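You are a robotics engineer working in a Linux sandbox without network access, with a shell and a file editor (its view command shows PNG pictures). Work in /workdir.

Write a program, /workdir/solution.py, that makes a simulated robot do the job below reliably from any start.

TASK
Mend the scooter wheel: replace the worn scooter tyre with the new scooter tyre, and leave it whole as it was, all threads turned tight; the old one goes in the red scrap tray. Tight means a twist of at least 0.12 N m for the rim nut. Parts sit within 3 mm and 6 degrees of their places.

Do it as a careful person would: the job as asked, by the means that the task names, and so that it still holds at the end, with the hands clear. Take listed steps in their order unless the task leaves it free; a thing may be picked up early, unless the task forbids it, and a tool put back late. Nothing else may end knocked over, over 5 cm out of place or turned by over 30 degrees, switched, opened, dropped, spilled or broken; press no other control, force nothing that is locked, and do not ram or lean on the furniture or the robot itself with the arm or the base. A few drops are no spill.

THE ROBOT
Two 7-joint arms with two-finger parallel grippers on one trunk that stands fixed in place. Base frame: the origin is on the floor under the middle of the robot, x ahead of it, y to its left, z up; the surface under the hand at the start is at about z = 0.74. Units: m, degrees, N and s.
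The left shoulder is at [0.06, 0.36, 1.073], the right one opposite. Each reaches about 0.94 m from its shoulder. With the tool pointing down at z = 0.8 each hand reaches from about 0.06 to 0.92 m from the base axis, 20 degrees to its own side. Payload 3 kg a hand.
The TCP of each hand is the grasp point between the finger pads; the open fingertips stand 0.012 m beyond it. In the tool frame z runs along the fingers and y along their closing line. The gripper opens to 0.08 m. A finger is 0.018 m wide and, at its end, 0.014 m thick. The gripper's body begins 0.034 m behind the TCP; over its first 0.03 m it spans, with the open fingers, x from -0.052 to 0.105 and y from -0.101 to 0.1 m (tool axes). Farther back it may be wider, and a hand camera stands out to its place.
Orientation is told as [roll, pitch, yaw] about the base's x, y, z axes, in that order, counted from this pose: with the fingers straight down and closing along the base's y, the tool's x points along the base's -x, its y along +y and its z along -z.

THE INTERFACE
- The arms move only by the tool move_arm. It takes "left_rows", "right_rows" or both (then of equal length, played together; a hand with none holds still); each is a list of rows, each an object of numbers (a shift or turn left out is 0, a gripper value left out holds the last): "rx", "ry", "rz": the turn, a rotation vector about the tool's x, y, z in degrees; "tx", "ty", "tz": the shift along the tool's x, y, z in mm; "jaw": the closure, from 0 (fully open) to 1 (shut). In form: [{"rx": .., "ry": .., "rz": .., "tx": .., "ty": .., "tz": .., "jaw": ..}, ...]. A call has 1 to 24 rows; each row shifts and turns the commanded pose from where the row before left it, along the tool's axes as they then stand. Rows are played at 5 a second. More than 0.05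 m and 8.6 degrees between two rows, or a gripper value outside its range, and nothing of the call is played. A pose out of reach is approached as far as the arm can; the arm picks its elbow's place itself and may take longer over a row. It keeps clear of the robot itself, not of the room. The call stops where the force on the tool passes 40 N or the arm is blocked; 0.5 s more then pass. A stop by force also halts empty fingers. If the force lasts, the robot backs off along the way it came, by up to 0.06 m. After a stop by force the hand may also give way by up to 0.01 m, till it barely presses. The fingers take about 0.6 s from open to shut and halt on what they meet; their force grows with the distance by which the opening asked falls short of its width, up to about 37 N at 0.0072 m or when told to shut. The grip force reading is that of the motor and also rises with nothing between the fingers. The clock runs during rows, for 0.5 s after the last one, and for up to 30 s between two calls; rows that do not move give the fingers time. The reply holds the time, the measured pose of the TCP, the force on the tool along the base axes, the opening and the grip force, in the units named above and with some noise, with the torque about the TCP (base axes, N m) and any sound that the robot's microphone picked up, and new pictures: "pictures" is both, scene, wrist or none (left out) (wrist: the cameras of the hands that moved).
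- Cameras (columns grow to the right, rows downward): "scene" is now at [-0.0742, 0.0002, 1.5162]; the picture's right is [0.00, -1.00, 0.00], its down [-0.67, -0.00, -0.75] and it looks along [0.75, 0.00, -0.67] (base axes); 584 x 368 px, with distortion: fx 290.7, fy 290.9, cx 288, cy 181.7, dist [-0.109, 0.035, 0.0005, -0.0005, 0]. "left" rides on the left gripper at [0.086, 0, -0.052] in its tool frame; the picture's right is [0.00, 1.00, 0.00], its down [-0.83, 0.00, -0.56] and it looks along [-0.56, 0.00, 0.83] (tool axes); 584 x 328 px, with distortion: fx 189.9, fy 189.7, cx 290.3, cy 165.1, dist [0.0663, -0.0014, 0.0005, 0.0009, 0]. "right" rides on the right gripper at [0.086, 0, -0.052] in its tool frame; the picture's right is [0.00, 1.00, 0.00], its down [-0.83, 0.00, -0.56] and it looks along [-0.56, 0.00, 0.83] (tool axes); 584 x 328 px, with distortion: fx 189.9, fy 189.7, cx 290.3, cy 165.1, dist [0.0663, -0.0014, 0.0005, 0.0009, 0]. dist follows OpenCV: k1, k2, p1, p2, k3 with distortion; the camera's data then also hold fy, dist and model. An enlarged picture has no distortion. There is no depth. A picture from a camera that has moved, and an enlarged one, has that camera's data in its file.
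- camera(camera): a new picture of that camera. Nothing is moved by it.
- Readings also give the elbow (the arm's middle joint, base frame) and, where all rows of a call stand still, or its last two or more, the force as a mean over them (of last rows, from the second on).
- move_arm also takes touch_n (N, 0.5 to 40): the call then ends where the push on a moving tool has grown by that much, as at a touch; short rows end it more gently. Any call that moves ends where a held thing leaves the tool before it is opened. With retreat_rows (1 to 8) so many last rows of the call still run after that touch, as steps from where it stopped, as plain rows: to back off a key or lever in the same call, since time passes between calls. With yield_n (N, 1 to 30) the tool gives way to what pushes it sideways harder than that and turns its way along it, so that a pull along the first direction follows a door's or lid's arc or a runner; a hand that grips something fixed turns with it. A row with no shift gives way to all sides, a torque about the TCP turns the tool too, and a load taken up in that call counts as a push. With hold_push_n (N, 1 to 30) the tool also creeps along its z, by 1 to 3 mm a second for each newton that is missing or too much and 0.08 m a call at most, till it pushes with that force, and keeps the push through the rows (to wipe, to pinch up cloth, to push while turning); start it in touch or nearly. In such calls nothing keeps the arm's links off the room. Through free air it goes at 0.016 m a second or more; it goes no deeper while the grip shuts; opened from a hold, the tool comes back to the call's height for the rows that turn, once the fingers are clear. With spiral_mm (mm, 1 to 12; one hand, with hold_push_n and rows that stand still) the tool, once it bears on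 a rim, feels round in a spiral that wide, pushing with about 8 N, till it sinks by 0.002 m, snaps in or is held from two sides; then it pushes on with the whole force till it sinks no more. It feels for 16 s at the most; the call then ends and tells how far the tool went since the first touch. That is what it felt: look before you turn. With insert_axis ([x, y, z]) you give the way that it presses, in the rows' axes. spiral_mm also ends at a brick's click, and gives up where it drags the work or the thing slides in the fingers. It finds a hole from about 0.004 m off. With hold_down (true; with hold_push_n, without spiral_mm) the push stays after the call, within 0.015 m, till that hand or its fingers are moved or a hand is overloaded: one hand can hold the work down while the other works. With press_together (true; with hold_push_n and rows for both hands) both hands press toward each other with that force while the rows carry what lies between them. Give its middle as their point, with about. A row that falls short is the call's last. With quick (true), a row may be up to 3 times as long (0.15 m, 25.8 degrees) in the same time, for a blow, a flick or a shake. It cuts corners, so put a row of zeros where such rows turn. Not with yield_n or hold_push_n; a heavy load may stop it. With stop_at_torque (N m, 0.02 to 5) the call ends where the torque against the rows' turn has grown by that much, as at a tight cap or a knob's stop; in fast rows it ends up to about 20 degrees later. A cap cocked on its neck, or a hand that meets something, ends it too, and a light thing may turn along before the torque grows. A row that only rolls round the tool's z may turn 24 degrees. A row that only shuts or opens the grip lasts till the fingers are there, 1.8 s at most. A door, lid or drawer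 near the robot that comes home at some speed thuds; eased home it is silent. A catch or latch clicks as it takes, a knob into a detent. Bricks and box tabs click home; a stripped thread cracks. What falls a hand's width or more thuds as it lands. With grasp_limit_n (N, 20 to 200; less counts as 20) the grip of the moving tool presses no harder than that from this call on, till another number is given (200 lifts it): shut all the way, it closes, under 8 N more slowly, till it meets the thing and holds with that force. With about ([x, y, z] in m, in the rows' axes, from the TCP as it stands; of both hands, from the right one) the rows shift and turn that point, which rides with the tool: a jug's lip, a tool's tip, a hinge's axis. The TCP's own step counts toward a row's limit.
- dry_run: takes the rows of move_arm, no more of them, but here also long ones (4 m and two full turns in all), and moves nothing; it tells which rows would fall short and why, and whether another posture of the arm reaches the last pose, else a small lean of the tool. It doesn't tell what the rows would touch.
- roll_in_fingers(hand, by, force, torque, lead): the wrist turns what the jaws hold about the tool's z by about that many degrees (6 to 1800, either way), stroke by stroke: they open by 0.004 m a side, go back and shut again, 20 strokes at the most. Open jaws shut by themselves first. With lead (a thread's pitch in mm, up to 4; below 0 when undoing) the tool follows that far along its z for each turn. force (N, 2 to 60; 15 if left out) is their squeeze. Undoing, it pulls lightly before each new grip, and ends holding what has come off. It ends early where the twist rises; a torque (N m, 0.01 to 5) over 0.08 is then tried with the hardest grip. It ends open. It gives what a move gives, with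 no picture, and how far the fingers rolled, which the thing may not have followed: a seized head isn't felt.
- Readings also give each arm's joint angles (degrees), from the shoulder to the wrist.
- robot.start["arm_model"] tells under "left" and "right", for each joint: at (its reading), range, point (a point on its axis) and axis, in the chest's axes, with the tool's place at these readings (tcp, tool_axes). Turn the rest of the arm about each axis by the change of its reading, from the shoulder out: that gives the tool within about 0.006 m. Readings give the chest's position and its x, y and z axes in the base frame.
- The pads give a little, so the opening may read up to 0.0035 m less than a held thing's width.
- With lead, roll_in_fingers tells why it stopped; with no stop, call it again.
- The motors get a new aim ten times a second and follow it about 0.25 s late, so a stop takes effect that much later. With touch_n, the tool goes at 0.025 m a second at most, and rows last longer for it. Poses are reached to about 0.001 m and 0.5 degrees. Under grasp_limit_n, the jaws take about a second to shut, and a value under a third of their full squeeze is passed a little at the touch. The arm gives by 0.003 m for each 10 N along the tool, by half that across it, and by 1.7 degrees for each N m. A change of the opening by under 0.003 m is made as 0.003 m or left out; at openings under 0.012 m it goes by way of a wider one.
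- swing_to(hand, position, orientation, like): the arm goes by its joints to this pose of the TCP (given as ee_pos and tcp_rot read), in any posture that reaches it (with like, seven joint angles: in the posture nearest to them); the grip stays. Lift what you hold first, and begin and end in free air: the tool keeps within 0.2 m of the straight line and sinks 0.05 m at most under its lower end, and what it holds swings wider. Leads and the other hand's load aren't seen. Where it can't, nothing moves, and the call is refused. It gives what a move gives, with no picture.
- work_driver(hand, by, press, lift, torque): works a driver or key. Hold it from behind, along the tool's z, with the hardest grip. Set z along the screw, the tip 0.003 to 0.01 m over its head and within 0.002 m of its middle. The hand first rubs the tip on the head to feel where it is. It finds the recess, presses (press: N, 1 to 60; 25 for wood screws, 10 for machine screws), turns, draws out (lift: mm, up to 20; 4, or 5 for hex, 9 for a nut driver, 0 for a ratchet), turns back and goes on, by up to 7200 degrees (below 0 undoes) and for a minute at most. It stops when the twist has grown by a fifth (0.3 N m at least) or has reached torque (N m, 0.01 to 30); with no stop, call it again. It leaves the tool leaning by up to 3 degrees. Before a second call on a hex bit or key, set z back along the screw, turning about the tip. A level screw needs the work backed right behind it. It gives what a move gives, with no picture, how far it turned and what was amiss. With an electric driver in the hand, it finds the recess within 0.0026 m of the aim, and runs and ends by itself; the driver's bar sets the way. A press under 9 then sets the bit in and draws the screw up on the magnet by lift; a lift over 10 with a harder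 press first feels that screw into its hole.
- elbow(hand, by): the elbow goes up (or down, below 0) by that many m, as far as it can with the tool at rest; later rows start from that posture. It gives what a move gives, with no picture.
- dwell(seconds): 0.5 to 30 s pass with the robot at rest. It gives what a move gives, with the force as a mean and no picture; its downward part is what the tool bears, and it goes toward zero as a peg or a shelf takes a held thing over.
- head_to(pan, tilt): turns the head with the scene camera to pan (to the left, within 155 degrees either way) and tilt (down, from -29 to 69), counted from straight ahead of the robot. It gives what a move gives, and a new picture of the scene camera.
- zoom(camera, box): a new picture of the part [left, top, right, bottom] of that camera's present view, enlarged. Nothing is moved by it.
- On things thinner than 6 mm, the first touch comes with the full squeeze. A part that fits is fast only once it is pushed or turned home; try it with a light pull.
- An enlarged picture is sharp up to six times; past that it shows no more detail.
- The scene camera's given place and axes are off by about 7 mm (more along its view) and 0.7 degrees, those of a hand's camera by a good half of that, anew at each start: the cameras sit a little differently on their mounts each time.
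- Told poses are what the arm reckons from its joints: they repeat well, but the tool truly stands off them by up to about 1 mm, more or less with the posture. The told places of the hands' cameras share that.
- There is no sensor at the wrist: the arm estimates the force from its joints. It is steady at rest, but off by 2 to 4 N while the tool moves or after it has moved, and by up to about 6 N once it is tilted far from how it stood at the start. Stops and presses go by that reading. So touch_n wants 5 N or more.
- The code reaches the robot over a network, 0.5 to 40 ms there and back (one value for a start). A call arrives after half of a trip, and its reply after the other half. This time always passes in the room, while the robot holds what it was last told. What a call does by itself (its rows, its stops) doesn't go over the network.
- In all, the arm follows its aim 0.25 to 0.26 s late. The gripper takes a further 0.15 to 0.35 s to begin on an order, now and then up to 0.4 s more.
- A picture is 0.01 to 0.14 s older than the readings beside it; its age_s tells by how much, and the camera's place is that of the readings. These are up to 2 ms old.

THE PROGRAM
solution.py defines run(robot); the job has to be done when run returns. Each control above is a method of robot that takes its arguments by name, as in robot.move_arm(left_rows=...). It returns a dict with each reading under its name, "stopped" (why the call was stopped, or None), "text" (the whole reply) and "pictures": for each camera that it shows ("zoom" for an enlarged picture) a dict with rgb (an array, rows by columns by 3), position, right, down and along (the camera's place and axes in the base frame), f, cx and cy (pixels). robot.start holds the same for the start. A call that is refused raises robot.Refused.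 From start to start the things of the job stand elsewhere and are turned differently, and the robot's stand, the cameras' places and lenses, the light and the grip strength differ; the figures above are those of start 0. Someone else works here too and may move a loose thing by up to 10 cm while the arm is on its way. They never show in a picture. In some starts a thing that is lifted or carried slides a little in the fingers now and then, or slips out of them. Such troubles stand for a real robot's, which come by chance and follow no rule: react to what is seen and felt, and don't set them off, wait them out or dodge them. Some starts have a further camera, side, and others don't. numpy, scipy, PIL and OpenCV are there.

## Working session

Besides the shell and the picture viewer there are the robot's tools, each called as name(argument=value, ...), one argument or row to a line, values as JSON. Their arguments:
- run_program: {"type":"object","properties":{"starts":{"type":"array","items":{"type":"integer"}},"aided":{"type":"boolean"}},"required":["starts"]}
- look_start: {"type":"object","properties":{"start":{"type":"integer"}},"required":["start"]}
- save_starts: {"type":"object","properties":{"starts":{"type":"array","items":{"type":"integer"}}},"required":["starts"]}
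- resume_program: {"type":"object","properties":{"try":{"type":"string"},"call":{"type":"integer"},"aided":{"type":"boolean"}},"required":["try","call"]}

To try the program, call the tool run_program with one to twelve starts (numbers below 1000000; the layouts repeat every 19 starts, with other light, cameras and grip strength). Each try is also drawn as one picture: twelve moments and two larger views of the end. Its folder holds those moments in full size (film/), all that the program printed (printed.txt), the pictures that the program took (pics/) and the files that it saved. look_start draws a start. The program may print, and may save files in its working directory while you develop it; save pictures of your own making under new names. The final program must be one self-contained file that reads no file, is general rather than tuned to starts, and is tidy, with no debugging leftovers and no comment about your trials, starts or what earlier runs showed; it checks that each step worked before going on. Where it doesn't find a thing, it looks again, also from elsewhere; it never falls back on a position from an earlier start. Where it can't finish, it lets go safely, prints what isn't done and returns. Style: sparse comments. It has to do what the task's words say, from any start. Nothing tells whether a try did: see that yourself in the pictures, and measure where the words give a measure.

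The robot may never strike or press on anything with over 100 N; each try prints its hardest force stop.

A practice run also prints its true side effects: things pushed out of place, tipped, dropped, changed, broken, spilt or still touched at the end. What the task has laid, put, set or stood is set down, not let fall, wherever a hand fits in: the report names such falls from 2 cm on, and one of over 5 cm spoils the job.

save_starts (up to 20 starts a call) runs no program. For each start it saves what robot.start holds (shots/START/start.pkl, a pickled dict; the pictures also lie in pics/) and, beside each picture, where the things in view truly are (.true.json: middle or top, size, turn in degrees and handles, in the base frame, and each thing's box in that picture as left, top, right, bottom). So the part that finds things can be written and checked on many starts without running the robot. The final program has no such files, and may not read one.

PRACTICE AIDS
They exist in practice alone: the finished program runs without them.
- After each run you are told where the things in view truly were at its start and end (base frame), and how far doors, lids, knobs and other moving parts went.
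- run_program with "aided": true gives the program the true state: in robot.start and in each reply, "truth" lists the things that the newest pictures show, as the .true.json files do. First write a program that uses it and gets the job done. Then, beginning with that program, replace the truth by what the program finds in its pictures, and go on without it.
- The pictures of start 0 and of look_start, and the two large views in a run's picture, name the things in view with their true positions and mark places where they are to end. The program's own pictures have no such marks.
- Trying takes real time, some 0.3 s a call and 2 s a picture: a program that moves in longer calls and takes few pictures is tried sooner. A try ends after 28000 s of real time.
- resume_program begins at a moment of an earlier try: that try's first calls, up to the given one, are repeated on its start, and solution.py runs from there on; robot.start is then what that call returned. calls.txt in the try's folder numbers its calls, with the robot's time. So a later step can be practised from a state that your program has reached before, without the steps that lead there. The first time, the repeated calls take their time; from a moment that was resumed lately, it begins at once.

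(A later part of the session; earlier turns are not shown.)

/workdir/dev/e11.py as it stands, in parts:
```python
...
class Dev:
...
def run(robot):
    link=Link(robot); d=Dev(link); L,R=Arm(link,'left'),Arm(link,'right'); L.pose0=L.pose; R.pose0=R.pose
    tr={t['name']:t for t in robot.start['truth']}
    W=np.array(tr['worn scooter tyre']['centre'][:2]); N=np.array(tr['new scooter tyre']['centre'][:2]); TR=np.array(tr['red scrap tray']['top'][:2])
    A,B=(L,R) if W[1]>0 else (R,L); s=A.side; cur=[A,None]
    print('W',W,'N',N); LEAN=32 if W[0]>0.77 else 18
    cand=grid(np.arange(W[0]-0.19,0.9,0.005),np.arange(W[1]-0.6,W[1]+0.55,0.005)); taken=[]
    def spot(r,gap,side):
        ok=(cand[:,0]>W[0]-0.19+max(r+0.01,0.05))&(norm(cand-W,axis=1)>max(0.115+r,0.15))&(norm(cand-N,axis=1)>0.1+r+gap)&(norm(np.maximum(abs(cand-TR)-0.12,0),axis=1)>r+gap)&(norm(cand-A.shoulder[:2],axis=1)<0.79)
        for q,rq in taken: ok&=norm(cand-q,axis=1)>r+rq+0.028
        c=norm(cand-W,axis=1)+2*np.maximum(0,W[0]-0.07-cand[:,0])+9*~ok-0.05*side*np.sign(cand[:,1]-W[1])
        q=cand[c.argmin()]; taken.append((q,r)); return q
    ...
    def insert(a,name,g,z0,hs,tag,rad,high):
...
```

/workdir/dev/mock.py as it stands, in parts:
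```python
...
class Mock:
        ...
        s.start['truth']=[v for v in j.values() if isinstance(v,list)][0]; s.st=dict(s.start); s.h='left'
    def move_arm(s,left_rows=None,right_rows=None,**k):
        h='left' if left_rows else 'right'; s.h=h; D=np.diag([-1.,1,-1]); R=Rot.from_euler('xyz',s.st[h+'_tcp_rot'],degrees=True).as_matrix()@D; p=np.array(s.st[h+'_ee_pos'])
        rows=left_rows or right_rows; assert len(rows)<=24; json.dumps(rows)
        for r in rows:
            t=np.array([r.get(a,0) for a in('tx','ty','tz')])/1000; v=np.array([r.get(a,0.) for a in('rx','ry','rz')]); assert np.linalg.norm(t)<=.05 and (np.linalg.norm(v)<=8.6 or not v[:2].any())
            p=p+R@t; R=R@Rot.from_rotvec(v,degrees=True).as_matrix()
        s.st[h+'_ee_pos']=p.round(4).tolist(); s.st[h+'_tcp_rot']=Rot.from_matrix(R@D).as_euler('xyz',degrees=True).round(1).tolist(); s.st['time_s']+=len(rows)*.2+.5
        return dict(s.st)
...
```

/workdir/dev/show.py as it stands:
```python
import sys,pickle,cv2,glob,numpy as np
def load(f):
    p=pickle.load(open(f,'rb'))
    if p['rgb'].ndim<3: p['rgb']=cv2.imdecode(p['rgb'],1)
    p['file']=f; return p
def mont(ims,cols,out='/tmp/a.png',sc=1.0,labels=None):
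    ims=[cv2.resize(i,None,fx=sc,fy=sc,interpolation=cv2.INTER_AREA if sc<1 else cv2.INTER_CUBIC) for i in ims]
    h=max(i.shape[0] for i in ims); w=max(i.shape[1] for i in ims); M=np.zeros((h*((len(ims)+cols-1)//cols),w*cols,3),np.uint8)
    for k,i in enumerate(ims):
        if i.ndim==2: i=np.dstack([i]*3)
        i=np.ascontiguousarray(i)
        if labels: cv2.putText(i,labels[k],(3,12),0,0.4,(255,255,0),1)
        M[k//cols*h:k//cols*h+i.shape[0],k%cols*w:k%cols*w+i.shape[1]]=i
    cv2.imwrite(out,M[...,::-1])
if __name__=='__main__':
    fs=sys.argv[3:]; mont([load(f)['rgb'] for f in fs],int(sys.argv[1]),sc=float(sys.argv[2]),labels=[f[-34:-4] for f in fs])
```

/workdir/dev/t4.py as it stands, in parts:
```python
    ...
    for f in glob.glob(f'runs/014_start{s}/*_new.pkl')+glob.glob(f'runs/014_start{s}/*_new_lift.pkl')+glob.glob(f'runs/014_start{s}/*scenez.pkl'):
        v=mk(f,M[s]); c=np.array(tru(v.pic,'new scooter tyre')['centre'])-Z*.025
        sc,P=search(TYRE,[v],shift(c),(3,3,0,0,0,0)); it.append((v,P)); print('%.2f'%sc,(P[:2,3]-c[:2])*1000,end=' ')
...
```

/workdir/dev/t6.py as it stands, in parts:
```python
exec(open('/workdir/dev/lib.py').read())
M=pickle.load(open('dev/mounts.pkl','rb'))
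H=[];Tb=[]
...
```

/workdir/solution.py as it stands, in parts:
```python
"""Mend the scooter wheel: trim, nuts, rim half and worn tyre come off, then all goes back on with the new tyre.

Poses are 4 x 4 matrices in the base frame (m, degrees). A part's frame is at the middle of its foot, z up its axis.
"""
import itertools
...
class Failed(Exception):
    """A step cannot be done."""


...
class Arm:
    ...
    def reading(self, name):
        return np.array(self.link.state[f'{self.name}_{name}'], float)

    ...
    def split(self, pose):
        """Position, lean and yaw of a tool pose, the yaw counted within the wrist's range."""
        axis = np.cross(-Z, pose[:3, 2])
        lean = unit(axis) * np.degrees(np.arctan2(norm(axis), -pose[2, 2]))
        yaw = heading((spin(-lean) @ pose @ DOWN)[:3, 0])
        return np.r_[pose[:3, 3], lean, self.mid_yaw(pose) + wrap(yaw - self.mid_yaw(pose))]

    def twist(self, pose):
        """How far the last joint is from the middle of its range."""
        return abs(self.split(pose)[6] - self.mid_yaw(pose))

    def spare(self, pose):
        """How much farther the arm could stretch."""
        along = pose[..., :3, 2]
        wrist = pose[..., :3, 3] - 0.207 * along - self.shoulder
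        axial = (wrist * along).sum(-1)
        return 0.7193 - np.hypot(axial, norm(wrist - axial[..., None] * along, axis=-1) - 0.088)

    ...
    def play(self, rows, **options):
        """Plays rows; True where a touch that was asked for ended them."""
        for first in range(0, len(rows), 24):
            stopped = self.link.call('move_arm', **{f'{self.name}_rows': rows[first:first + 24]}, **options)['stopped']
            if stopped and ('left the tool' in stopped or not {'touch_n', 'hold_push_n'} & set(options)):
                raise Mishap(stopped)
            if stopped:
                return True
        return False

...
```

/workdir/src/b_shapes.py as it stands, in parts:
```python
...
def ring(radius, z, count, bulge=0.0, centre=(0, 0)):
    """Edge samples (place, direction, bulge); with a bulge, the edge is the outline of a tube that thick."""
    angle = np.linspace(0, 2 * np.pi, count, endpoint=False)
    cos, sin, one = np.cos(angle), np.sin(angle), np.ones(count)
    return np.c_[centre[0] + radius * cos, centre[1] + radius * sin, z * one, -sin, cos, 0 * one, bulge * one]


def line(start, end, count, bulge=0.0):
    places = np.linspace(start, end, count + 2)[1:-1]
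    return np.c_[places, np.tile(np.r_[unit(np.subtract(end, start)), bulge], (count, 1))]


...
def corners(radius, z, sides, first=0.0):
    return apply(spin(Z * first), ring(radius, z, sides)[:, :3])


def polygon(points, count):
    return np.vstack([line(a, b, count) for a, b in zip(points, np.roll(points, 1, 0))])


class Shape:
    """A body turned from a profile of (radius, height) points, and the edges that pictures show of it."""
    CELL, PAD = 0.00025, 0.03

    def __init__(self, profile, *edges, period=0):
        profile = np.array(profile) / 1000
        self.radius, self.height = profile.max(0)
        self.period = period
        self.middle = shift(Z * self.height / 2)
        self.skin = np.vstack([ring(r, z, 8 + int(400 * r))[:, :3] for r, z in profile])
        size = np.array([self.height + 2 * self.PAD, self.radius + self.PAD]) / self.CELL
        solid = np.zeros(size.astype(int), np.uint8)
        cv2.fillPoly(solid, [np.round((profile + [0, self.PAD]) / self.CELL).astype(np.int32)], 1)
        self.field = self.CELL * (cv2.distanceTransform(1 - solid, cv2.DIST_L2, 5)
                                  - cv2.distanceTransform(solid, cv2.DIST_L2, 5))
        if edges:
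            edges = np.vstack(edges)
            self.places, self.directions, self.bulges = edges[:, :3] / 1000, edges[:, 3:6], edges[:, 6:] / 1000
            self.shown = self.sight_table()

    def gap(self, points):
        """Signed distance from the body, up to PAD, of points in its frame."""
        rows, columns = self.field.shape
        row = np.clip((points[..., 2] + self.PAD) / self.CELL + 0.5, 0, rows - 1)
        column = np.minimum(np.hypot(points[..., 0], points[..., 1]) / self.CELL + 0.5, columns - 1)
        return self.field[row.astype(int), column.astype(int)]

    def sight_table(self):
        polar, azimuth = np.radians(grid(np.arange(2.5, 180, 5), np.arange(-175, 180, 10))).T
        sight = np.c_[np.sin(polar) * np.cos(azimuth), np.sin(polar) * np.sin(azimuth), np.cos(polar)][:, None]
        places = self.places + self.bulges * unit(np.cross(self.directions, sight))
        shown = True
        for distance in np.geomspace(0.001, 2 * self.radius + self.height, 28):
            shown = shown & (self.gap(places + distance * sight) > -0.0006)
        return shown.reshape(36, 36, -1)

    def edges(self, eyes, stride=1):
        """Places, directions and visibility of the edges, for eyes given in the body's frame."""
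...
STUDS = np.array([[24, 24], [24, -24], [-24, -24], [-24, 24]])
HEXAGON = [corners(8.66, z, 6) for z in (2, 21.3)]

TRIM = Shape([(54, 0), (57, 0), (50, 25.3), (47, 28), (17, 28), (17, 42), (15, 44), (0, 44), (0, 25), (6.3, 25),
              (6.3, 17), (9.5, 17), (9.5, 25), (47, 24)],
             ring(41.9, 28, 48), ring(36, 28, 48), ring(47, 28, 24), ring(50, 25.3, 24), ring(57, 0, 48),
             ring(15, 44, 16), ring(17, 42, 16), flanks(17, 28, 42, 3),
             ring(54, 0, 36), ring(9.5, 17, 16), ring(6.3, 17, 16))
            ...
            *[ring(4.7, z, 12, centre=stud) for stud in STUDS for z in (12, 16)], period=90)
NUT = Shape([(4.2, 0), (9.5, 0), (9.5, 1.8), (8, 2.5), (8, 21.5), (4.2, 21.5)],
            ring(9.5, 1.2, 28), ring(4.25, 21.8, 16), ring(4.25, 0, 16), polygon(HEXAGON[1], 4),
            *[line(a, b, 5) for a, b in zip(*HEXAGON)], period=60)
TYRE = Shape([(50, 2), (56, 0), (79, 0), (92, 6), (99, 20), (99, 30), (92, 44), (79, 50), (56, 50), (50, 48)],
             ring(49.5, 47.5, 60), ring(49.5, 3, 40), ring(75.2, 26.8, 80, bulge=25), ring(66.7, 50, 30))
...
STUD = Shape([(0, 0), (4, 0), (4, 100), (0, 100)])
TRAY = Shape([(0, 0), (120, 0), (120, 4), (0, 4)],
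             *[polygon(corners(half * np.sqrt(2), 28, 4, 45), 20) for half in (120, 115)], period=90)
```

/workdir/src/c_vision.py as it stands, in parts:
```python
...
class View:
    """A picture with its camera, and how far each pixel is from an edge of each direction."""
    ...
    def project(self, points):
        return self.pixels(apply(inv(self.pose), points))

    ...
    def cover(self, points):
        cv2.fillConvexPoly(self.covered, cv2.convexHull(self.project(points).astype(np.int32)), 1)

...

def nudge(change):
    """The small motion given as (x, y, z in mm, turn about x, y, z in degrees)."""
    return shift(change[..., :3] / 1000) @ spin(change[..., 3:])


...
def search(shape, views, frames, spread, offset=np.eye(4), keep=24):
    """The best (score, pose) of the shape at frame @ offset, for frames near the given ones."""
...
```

View /tmp/a.png

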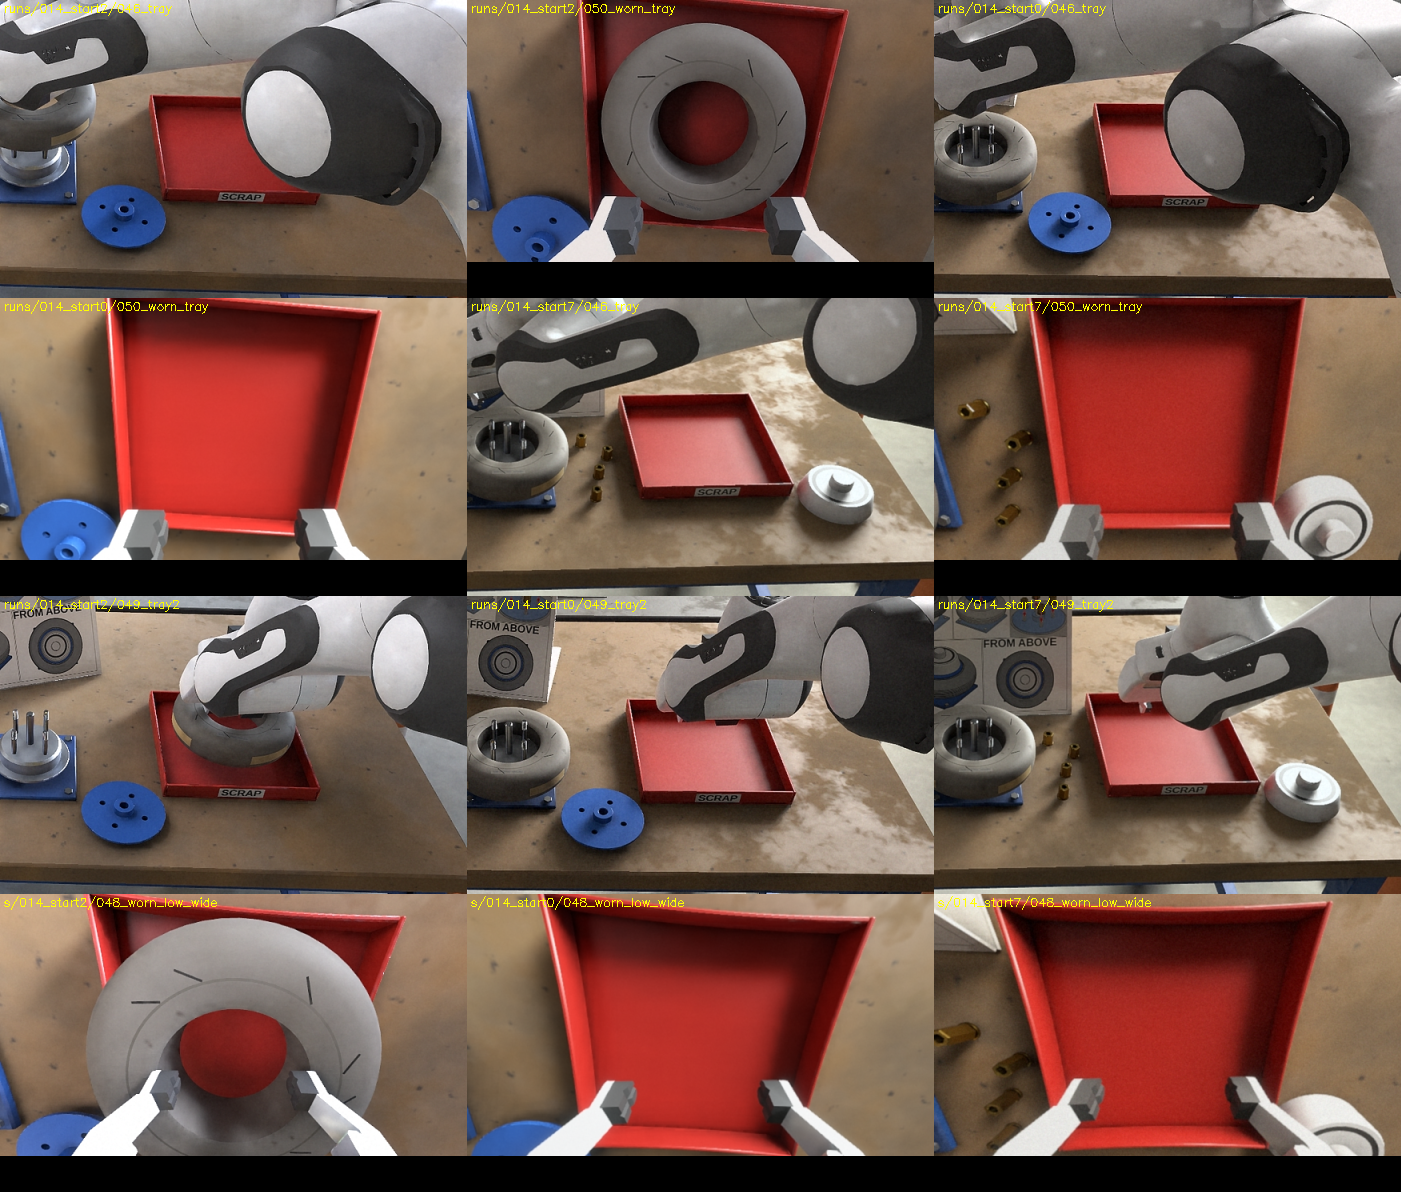

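```bash
cd /workdir && cp -r src dev/src_v0 && cat > src/a_core.py <<'E'
"""Mend the scooter wheel: trim, nuts, rim half and worn tyre come off, then all goes back on with the new tyre.

Poses are 4 x 4 matrices in the base frame (m, degrees). A part's frame is at the middle of its foot, z up its axis.
"""
import contextlib
import itertools

import cv2
import numpy as np
from numpy.linalg import inv, norm
from scipy.optimize import least_squares
from scipy.spatial.transform import Rotation

TABLE = 0.74
HOVER = 0.045
X, Y, Z = np.eye(3)
DOWN = np.diag([-1.0, 1.0, -1.0, 1.0])


class Failed(Exception):
    """A step cannot be done."""


class Mishap(Exception):
    """A part left the fingers or its place, or the hand met something; the step is tried again."""


# ---------------------------------------------------------------- geometry

def shift(offset):
    offset = np.asarray(offset, float)
    pose = np.tile(np.eye(4), offset.shape[:-1] + (1, 1))
    pose[..., :3, 3] = offset
    return pose


def spin(vector):
    pose = shift(np.zeros(np.shape(vector)))
    pose.reshape(-1, 4, 4)[:, :3, :3] = Rotation.from_rotvec(np.reshape(vector, (-1, 3)), degrees=True).as_matrix()
    return pose


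def turns(step, span=360):
    return spin(np.arange(0, span, step)[:, None] * Z)


def combine(*sets):
    """Every product of one pose from each set."""
    poses = np.eye(4)[None]
    for further in sets:
        poses = (poses[:, None] @ np.reshape(further, (-1, 4, 4))).reshape(-1, 4, 4)
    return poses


def raised(pose, height):
    return shift(Z * height) @ pose


def backed(tool, distance):
    return tool @ shift(-Z * distance)


def upright(pose):
    return shift(pose[:3, 3]) @ spin(Z * heading(pose[:3, 0]))


def apply(pose, points):
    return points @ np.swapaxes(pose[..., :3, :3], -1, -2) + pose[..., None, :3, 3]


def unit(vector):
    return vector / np.maximum(norm(vector, axis=-1, keepdims=True), 1e-12)


def wrap(angle, period=360.0):
    return (angle + period / 2) % period - period / 2


def heading(vector):
    return np.degrees(np.arctan2(vector[..., 1], vector[..., 0]))


def tilt(pose):
    return np.degrees(np.arccos(np.clip(pose[..., 2, 2], -1, 1)))


def apart(a, b, axes=3):
    return norm(a[..., :axes, 3] - b[..., :axes, 3], axis=-1)


def askew(a, b):
    return np.degrees(np.arccos(np.clip(((a[..., :3, :3] * b[..., :3, :3]).sum((-1, -2)) - 1) / 2, -1, 1)))


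def lack(value, wanted):
    return np.maximum(wanted - value, 0)


def grid(*axes):
    return np.stack(np.meshgrid(*axes, indexing='ij'), -1).reshape(-1, len(axes)).astype(float)


def patch(centre, radius, step, heights):
    span = np.arange(-radius, radius + step / 2, step)
    return grid(centre[0] + span, centre[1] + span, heights)


# ---------------------------------------------------------------- arms

def finger_sections(width, side):
    sections = [(0.012, 0.013), (0.004, 0.013), (-0.005, 0.015), (-0.014, 0.019), (-0.024, 0.023), (-0.034, 0.027)]
    return [grid(np.linspace(-0.009, 0.009, 5), side * (width / 2 + np.linspace(0, thick, 3)), [z])
            for z, thick in sections]


HAND_BODY = np.vstack([grid(np.linspace(-0.02, 0.02, 5), np.linspace(-0.09, 0.09, 19), [-0.034]),
                       grid([-0.028, 0, 0.028], np.linspace(-0.102, 0.102, 13), [-0.044]),
                       grid([-0.033, 0.033], np.linspace(-0.104, 0.104, 9), [-0.07, -0.1]),
                       grid([-0.052, 0.052], [-0.03, 0, 0.03], [-0.064, -0.11, -0.16]),
                       grid([-0.065, 0, 0.065], [-0.05, 0, 0.05], [-0.207]),
                       *[grid([x], [-0.022, 0, 0.022], [z])
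                         for x, z in ((0.075, -0.058), (0.098, -0.044), (0.112, -0.066))]])


def hand_points(width):
    return np.vstack(finger_sections(width, -1) + finger_sections(width, 1) + [HAND_BODY])


def closure(width):
    return float(np.clip(1 - width / 0.08, 0, 1))


def rows_along(way):
    steps = inv(way[:-1]) @ way[1:]
    values = np.c_[1000 * steps[:, :3, 3], Rotation.from_matrix(steps[:, :3, :3]).as_rotvec(degrees=True)]
    return [dict(zip(('tx', 'ty', 'tz', 'rx', 'ry', 'rz'), row)) for row in values.tolist()]


class Link:
    """The robot and its newest readings."""

    def __init__(self, robot):
        self.robot, self.state = robot, dict(robot.start)

    def call(self, control, **arguments):
        try:
            reply = getattr(self.robot, control)(**arguments)
        except self.robot.Refused as refusal:
            raise Mishap(f'{control} was refused: {refusal}') from refusal
        self.state.update(reply)
        return reply


class Arm:
    """An arm, with the part it holds, the grip used and the part's pose in the tool's frame (hold)."""

    def __init__(self, link, name):
        self.link, self.name = link, name
        self.side = 1 if name == 'left' else -1
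        self.shoulder = np.array([0.06, 0.36 * self.side, 1.073])
        self.rest = shift([0.36, 0.56 * self.side, 1.08]) @ DOWN
        self.camera = Camera(link, name, self)
        self.part = self.grip = self.hold = self.posture = None
        self.shunned = []

    def reading(self, name):
        return np.array(self.link.state[f'{self.name}_{name}'], float)

    @property
    def pose(self):
        pose = shift(self.reading('ee_pos'))
        pose[:3, :3] = Rotation.from_euler('xyz', self.reading('tcp_rot'), degrees=True).as_matrix()
        return pose @ DOWN

    @property
    def width(self):
        return float(self.reading('width'))

    def mid_yaw(self, pose):
        return heading(pose[..., :3, 3] - self.shoulder) - 45 * self.side

    def split(self, pose):
        """Position, lean and yaw of a tool pose, the yaw counted within the wrist's range."""
        lean = unit(np.cross(-Z, pose[..., :3, 2])) * (180 - tilt(pose))[..., None]
        yaw = self.mid_yaw(pose) + wrap(heading((spin(-lean) @ pose @ DOWN)[..., :3, 0]) - self.mid_yaw(pose))
        return np.concatenate([pose[..., :3, 3], lean, yaw[..., None]], -1)

    def twist(self, pose):
        """How far the last joint is from the middle of its range."""
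        return self.split(pose)[..., 6] - self.mid_yaw(pose)

    def spare(self, pose):
        """How much farther the arm could stretch."""
        along = pose[..., :3, 2]
        wrist = pose[..., :3, 3] - 0.207 * along - self.shoulder
        axial = (wrist * along).sum(-1)
        return 0.7193 - np.hypot(axial, norm(wrist - axial[..., None] * along, axis=-1) - 0.088)

    def way(self, start, goal, step):
        a, b = self.split(start), self.split(goal)
        change = b - a
        q = np.linspace(a, b, int(max(norm(change[:3]) / step, (norm(change[3:6]) + abs(change[6])) / 8)) + 2)
        return shift(q[:, :3]) @ spin(q[:, 3:6]) @ spin(q[:, 6:] * Z) @ DOWN

    def reaches(self, way):
        rows = rows_along(way[np.unique(np.linspace(0, len(way) - 1, 25).astype(int))])
        return 'every row is in reach' in self.link.call('dry_run', **{f'{self.name}_rows': rows})['text']

    def play(self, rows, **options):
        """Plays rows; True where a touch that was asked for ended them."""
        for first in range(0, len(rows), 24):
            stopped = self.link.call('move_arm', **{f'{self.name}_rows': rows[first:first + 24]}, **options)['stopped']
            dropped = 'left the tool' in (stopped or '')
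            if self.part:
                self.part.pose = self.pose @ self.hold
                if dropped or not self.grip.holds(self.width):
                    self.part = None
                    raise Mishap('it slipped out of the fingers')
            if stopped and (dropped or 'touch_n' not in options):
                raise Mishap(stopped)
            if stopped:
                return True
        return False

    def move(self, goal, step=0.04, **options):
        return self.play(rows_along(self.way(self.pose, goal, step)), **options)

    def jaws(self, width, force=200):
        self.play([{'jaw': closure(width)}], grasp_limit_n=force)
        return self.width

    def withdraw(self):
        start = self.pose
        clear = backed(start, 0.008)
        self.play(rows_along(self.way(start, clear, 0.003)) + rows_along(self.way(clear, backed(start, HOVER), 0.013)))
E
python3 - <<'E'
import re
p='/workdir/src/b_shapes.py'; s=open(p).read()
s=s.replace('''    """A body turned from a profile of (radius, height) points, and the edges that pictures show of it."""''','''    """A round or square body with a profile of (radius, height) points, and the edges that pictures show of it."""''')
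s=s.replace("*edges, period=0):","*edges, period=0, square=False):").replace("self.period = period\n","self.period, self.square = period, square\n")
a=s.index("    def gap(self"); b=s.index("    def sight_table")
s=s[:a]+'''    def across(self, points):
        return (np.maximum if self.square else np.hypot)(abs(points[..., 0]), abs(points[..., 1]))

    def gap(self, points):
        """Signed distance from the body of points in its frame; rough beyond PAD."""
        row, column = (points[..., 2] + self.PAD) / self.CELL + 0.5, self.across(points) / self.CELL + 0.5
        near_row, near_column = np.clip(row, 0, len(self.field) - 1), np.minimum(column, self.field.shape[1] - 1)
        beyond = np.maximum(abs(row - near_row), column - near_column)
        return self.field[near_row.astype(int), near_column.astype(int)] + self.CELL * beyond

'''+s[b:]
s=s.replace("HEXAGON = [corners(8.66, z, 6) for z in (2, 21.3)]\n","")
a=s.index("NUT = Shape"); b=s.index("TYRE = Shape")
s=s[:a]+'''NUT = Shape([(4.2, 0), (9.5, 0), (9.5, 1.6), (7.9, 2.2), (7.9, 20), (7.2, 22), (4.2, 22)],
            ring(9.5, 0.6, 28), ring(4.25, 0, 16), polygon(corners(4.9, 22, 6), 3), polygon(corners(8, 22, 6), 4),
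            *[line(foot, foot + 18 * Z, 5) for foot in corners(8.4, 2, 6)], period=60)
'''+s[b:]
a=s.index("TRAY = Shape")
s=s[:a]+'''PLATE = Shape([(0, 0), (75, 0), (75, 9), (0, 9)], square=True)
CARD = Shape([(0, 0), (330, 0), (300, 270), (0, 270)], square=True)
TRAY = Shape([(0, 0), (120, 0), (120, 28), (115, 28), (115, 4), (0, 4)],
             *[polygon(corners(half * np.sqrt(2), z, 4, 45), 20) for half, z in ((120, 28), (115, 28), (120, 0))],
             period=90, square=True)
'''
open(p,'w').write(s)
p='/workdir/src/c_vision.py'; s=open(p).read()
s=s.replace('''def nudge(change):''','''class Camera:
    """The head's or a hand's camera; mount is how it truly sits against what is told."""

    def __init__(self, link, name, arm=None):
        self.link, self.name, self.arm, self.mount = link, name, arm, np.eye(4)
        self.frame = self.whole()
        self.fixing = inv(arm.pose) @ self.frame.told if arm else None

    def whole(self):
        self.frame = View(self.link.call('camera', camera=self.name)['pictures'][self.name], self.mount)
        return self.frame

    def look(self, centre, radius):
        """An enlarged view of a ball, with the fingers marked."""
        if self.arm:
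            self.frame.pose = self.arm.pose @ self.fixing @ self.mount
        axes = self.frame.pose[:3, :2].T
        pixels = self.frame.project(centre + radius * np.vstack([axes, -axes]))
        low = np.clip(pixels.min(0), 0, self.frame.size - 40)
        box = np.r_[low, np.clip(pixels.max(0), low + 40, self.frame.size)].astype(int).tolist()
        view = View(self.link.call('zoom', camera=self.name, box=box)['pictures']['zoom'], self.mount)
        for side in (-1, 1) if self.arm else ():
            sections = finger_sections(self.arm.width, side)
            for pair in zip(sections, sections[1:]):
                view.cover(apply(self.arm.pose, np.vstack(pair)))
        return view


def nudge(change):''')
open(p,'w').write(s)
E
cat > dev/lib.py <<'E'
import sys,time,glob,pickle; sys.path.insert(0,'/workdir/dev')
from show import load,mont
for f in sorted(glob.glob('/workdir/src/*.py')): exec(compile(open(f).read(),f,'exec'))
np.set_printoptions(precision=2, suppress=True, linewidth=200)
def mk(f,mount=np.eye(4)):
    p=load(f); v=View(p,p['mount'] if 'mount' in p else mount[p['cam']] if isinstance(mount,dict) else mount); v.pic=p
    if 'pose' in p:
        for s in (-1,1):
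            P=finger_sections(p['width'],s)
            for q in zip(P,P[1:]): v.cover(apply(p['pose'],np.vstack(q)))
    return v
def draw(v,items,edges=False):
    im=v.rgb.copy()
    if edges: im[v.distance.min(0)==0]=(0,255,0)
    im[cv2.morphologyEx(v.covered,cv2.MORPH_GRADIENT,np.ones((2,2)))>0]=(0,255,255)
    for sh,pose in items:
        local=inv(v.pose)@pose; P,D,s=sh.edges(inv(local)[:3,3])
        for u in v.pixels(apply(local,P))[s]:
            if abs(u).max()<3000: cv2.circle(im,tuple(int(round(a*8)) for a in u),9,(255,0,255),-1,cv2.LINE_AA,3)
    return im
def tru(p,name,at=None):
    c=[t for t in p['truth'] or [] if t['name']==name]
    return min(c,key=lambda t:norm(np.array(t['centre'])-at)) if at is not None and c else (c+[None])[0]
E
cat > dev/t7.py <<'E'
exec(open('/workdir/dev/lib.py').read())
M=pickle.load(open('dev/mounts.pkl','rb')); ims=[]
def chroma(v,P):
    u=v.project(np.array(P).reshape(-1,3)).astype(int); c=v.image[u[:,1],u[:,0]]; return np.median(c/(c.sum(1,keepdims=True)+20),0)
for s in M:
    v=mk(f'runs/014_start{s}/001_scenez.pkl'); W=M[s]['wheel']; t0=time.time()
    sc,P=search(TRIM,[v],shift(patch([.75,0],.4,.006,[.83])),(4,4,0,0,0,0)); v2=mk(f'runs/014_start{s}/002_scenew.pkl'); sc2,P=search(TRIM,[v2],P,(5,5,0,0,0,0))
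    print(s,'trim %.2f %.2f'%(sc,sc2),(P-W)[:2,3]*1000,'%.1fs'%(time.time()-t0),end=' ')
    v=mk(f'runs/014_start{s}/001_scenez.pkl',M[s]); G=patch([.75,0],.7,.01,[TABLE]); G=G[(norm(G-W[:3,3],axis=1)>.19)&(abs(G[:,0]-.75)<.25)]; t0=time.time()
    sc,P=search(TYRE,[v],shift(G),(6,6,0,0,0,0)); N=tru(v.pic,'new scooter tyre')['centre']; print('tyre %.2f'%sc,(P[:2,3]-N[:2])*1000,'%.1fs'%(time.time()-t0),end=' '); t0=time.time()
    sc,Q=search(TRAY,[v],combine(shift(G),turns(6,90)),(6,6,0,0,0,3)); t=tru(v.pic,'red scrap tray'); print('tray %.2f'%sc,(Q[:2,3]-t['top'][:2])*1000,'%.1f'%wrap(heading(Q[:3,0]),90),'%.1fs'%(time.time()-t0))
    print('    table',chroma(v,apply(W,ring(.15,0,30)[:,:3])),'tyre',chroma(v,apply(P,ring(.07,.05,30)[:,:3])),'trim',chroma(v,apply(W,ring(.028,.118,30)[:,:3])),'tray',chroma(v,apply(Q,ring(.07,0,30)[:,:3])))
    if s in (0,3): ims.append(draw(v,[(TYRE,P),(TRAY,Q)]))
    if s in (0,7):
        v=mk(glob.glob(f'runs/014_start{s}/*tray2.pkl')[0],M[s]); sc,Q=search(TRAY,[v],Q,(6,6,0,0,0,3)); print('tray2',sc); ims.append(draw(v,[(TRAY,Q)],True))
mont(ims,2)
E
python3 dev/t7.py
```

```text
0 trim 0.80 0.74 [-5.9  -6.22] 1.3s tyre 0.82 [3.6  0.39] 0.3s tray 0.74 [-1.91  0.87] -0.5 2.0s
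    table [0.38 0.32 0.25] tyre [0.31 0.31 0.31] trim [0.32 0.32 0.32] tray [0.46 0.25 0.25]
tray2 0.5845763518994026
1 trim 0.81 0.83 [15.43  5.78] 1.2s tyre 0.83 [ 2.56 -0.66] 0.3s tray 0.83 [1.  0.2] -0.2 2.0s
    table [0.39 0.32 0.24] tyre [0.32 0.32 0.31] trim [0.32 0.32 0.32] tray [0.63 0.16 0.13]
2 trim 0.78 0.65 [11.45 14.19] 1.2s tyre 0.84 [ 2.9  -1.07] 0.3s tray 0.81 [-3.95 -0.69] -0.6 1.8s
    table [0.37 0.31 0.26] tyre [0.31 0.32 0.34] trim [0.31 0.32 0.34] tray [0.59 0.17 0.16]
3 trim 0.77 0.81 [ -3.06 -23.13] 1.1s tyre 0.73 [-0.16 -0.28] 0.3s tray 0.84 [0.12 1.88] 0.3 1.8s
    table [0.39 0.32 0.23] tyre [0.32 0.32 0.31] trim [0.33 0.33 0.31] tray [0.64 0.15 0.12]
4 trim 0.78 0.78 [13.    3.93] 1.1s tyre 0.83 [2.65 0.84] 0.3s tray 0.75 [-0.35  0.35] 0.1 1.8s
    table [0.37 0.32 0.26] tyre [0.31 0.32 0.32] trim [0.31 0.33 0.33] tray [0.48 0.24 0.24]
5 trim 0.76 0.75 [-6.27 14.62] 1.1s tyre 0.85 [ 0.39 -0.81] 0.3s tray 0.84 [1.64 0.6 ] 0.6 1.8s
    table [0.39 0.32 0.25] tyre [0.32 0.32 0.32] trim [0.32 0.32 0.32] tray [0.58 0.19 0.18]
6 trim 0.75 0.77 [ 3.67 -2.94] 1.1s tyre 0.81 [ 0.04 -0.77] 0.3s tray 0.76 [2.79 0.3 ] 0.5 1.8s
    table [0.38 0.32 0.25] tyre [0.32 0.32 0.32] trim [0.33 0.32 0.32] tray [0.49 0.24 0.23]
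7 trim 0.78 0.84 [6.37 1.6 ] 1.1s tyre 0.67 [-1.44 -0.97] 0.3s tray 0.74 [4.01 1.32] 0.2 1.9s
    table [0.37 0.32 0.25] tyre [0.31 0.32 0.32] trim [0.32 0.32 0.32] tray [0.45 0.26 0.25]
tray2 0.5480140898798234
8 trim 0.81 0.86 [3.7  0.24] 1.1s tyre 0.81 [-1.28 -0.31] 0.3s tray 0.82 [0.6  0.42] 0.2 1.8s
    table [0.39 0.32 0.24] tyre [0.32 0.32 0.32] trim [0.32 0.32 0.32] tray [0.63 0.16 0.14]
9 trim 0.77 0.81 [-9.66  9.03] 1.1s tyre 0.80 [1.75 1.23] 0.3s tray 0.88 [-0.77  1.17] 0.1 1.9s
    table [0.39 0.3  0.25] tyre [0.32 0.31 0.33] trim [0.32 0.31 0.33] tray [0.63 0.16 0.14]
13 trim 0.76 0.75 [17.75  9.9 ] 1.1s tyre 0.77 [-0.89 -0.21] 0.3s tray 0.85 [-0.13  1.62] 0.4 1.8s
    table [0.4  0.31 0.24] tyre [0.33 0.32 0.32] trim [0.33 0.32 0.32] tray [0.57 0.19 0.18]
14 trim 0.79 0.58 [12.69 -0.01] 1.2s tyre 0.81 [ 1.62 -1.59] 0.3s tray 0.77 [ 3.14 -0.25] 0.3 1.8s
    table [0.38 0.31 0.24] tyre [0.32 0.32 0.32] trim [0.32 0.32 0.32] tray [0.57 0.18 0.17]
```

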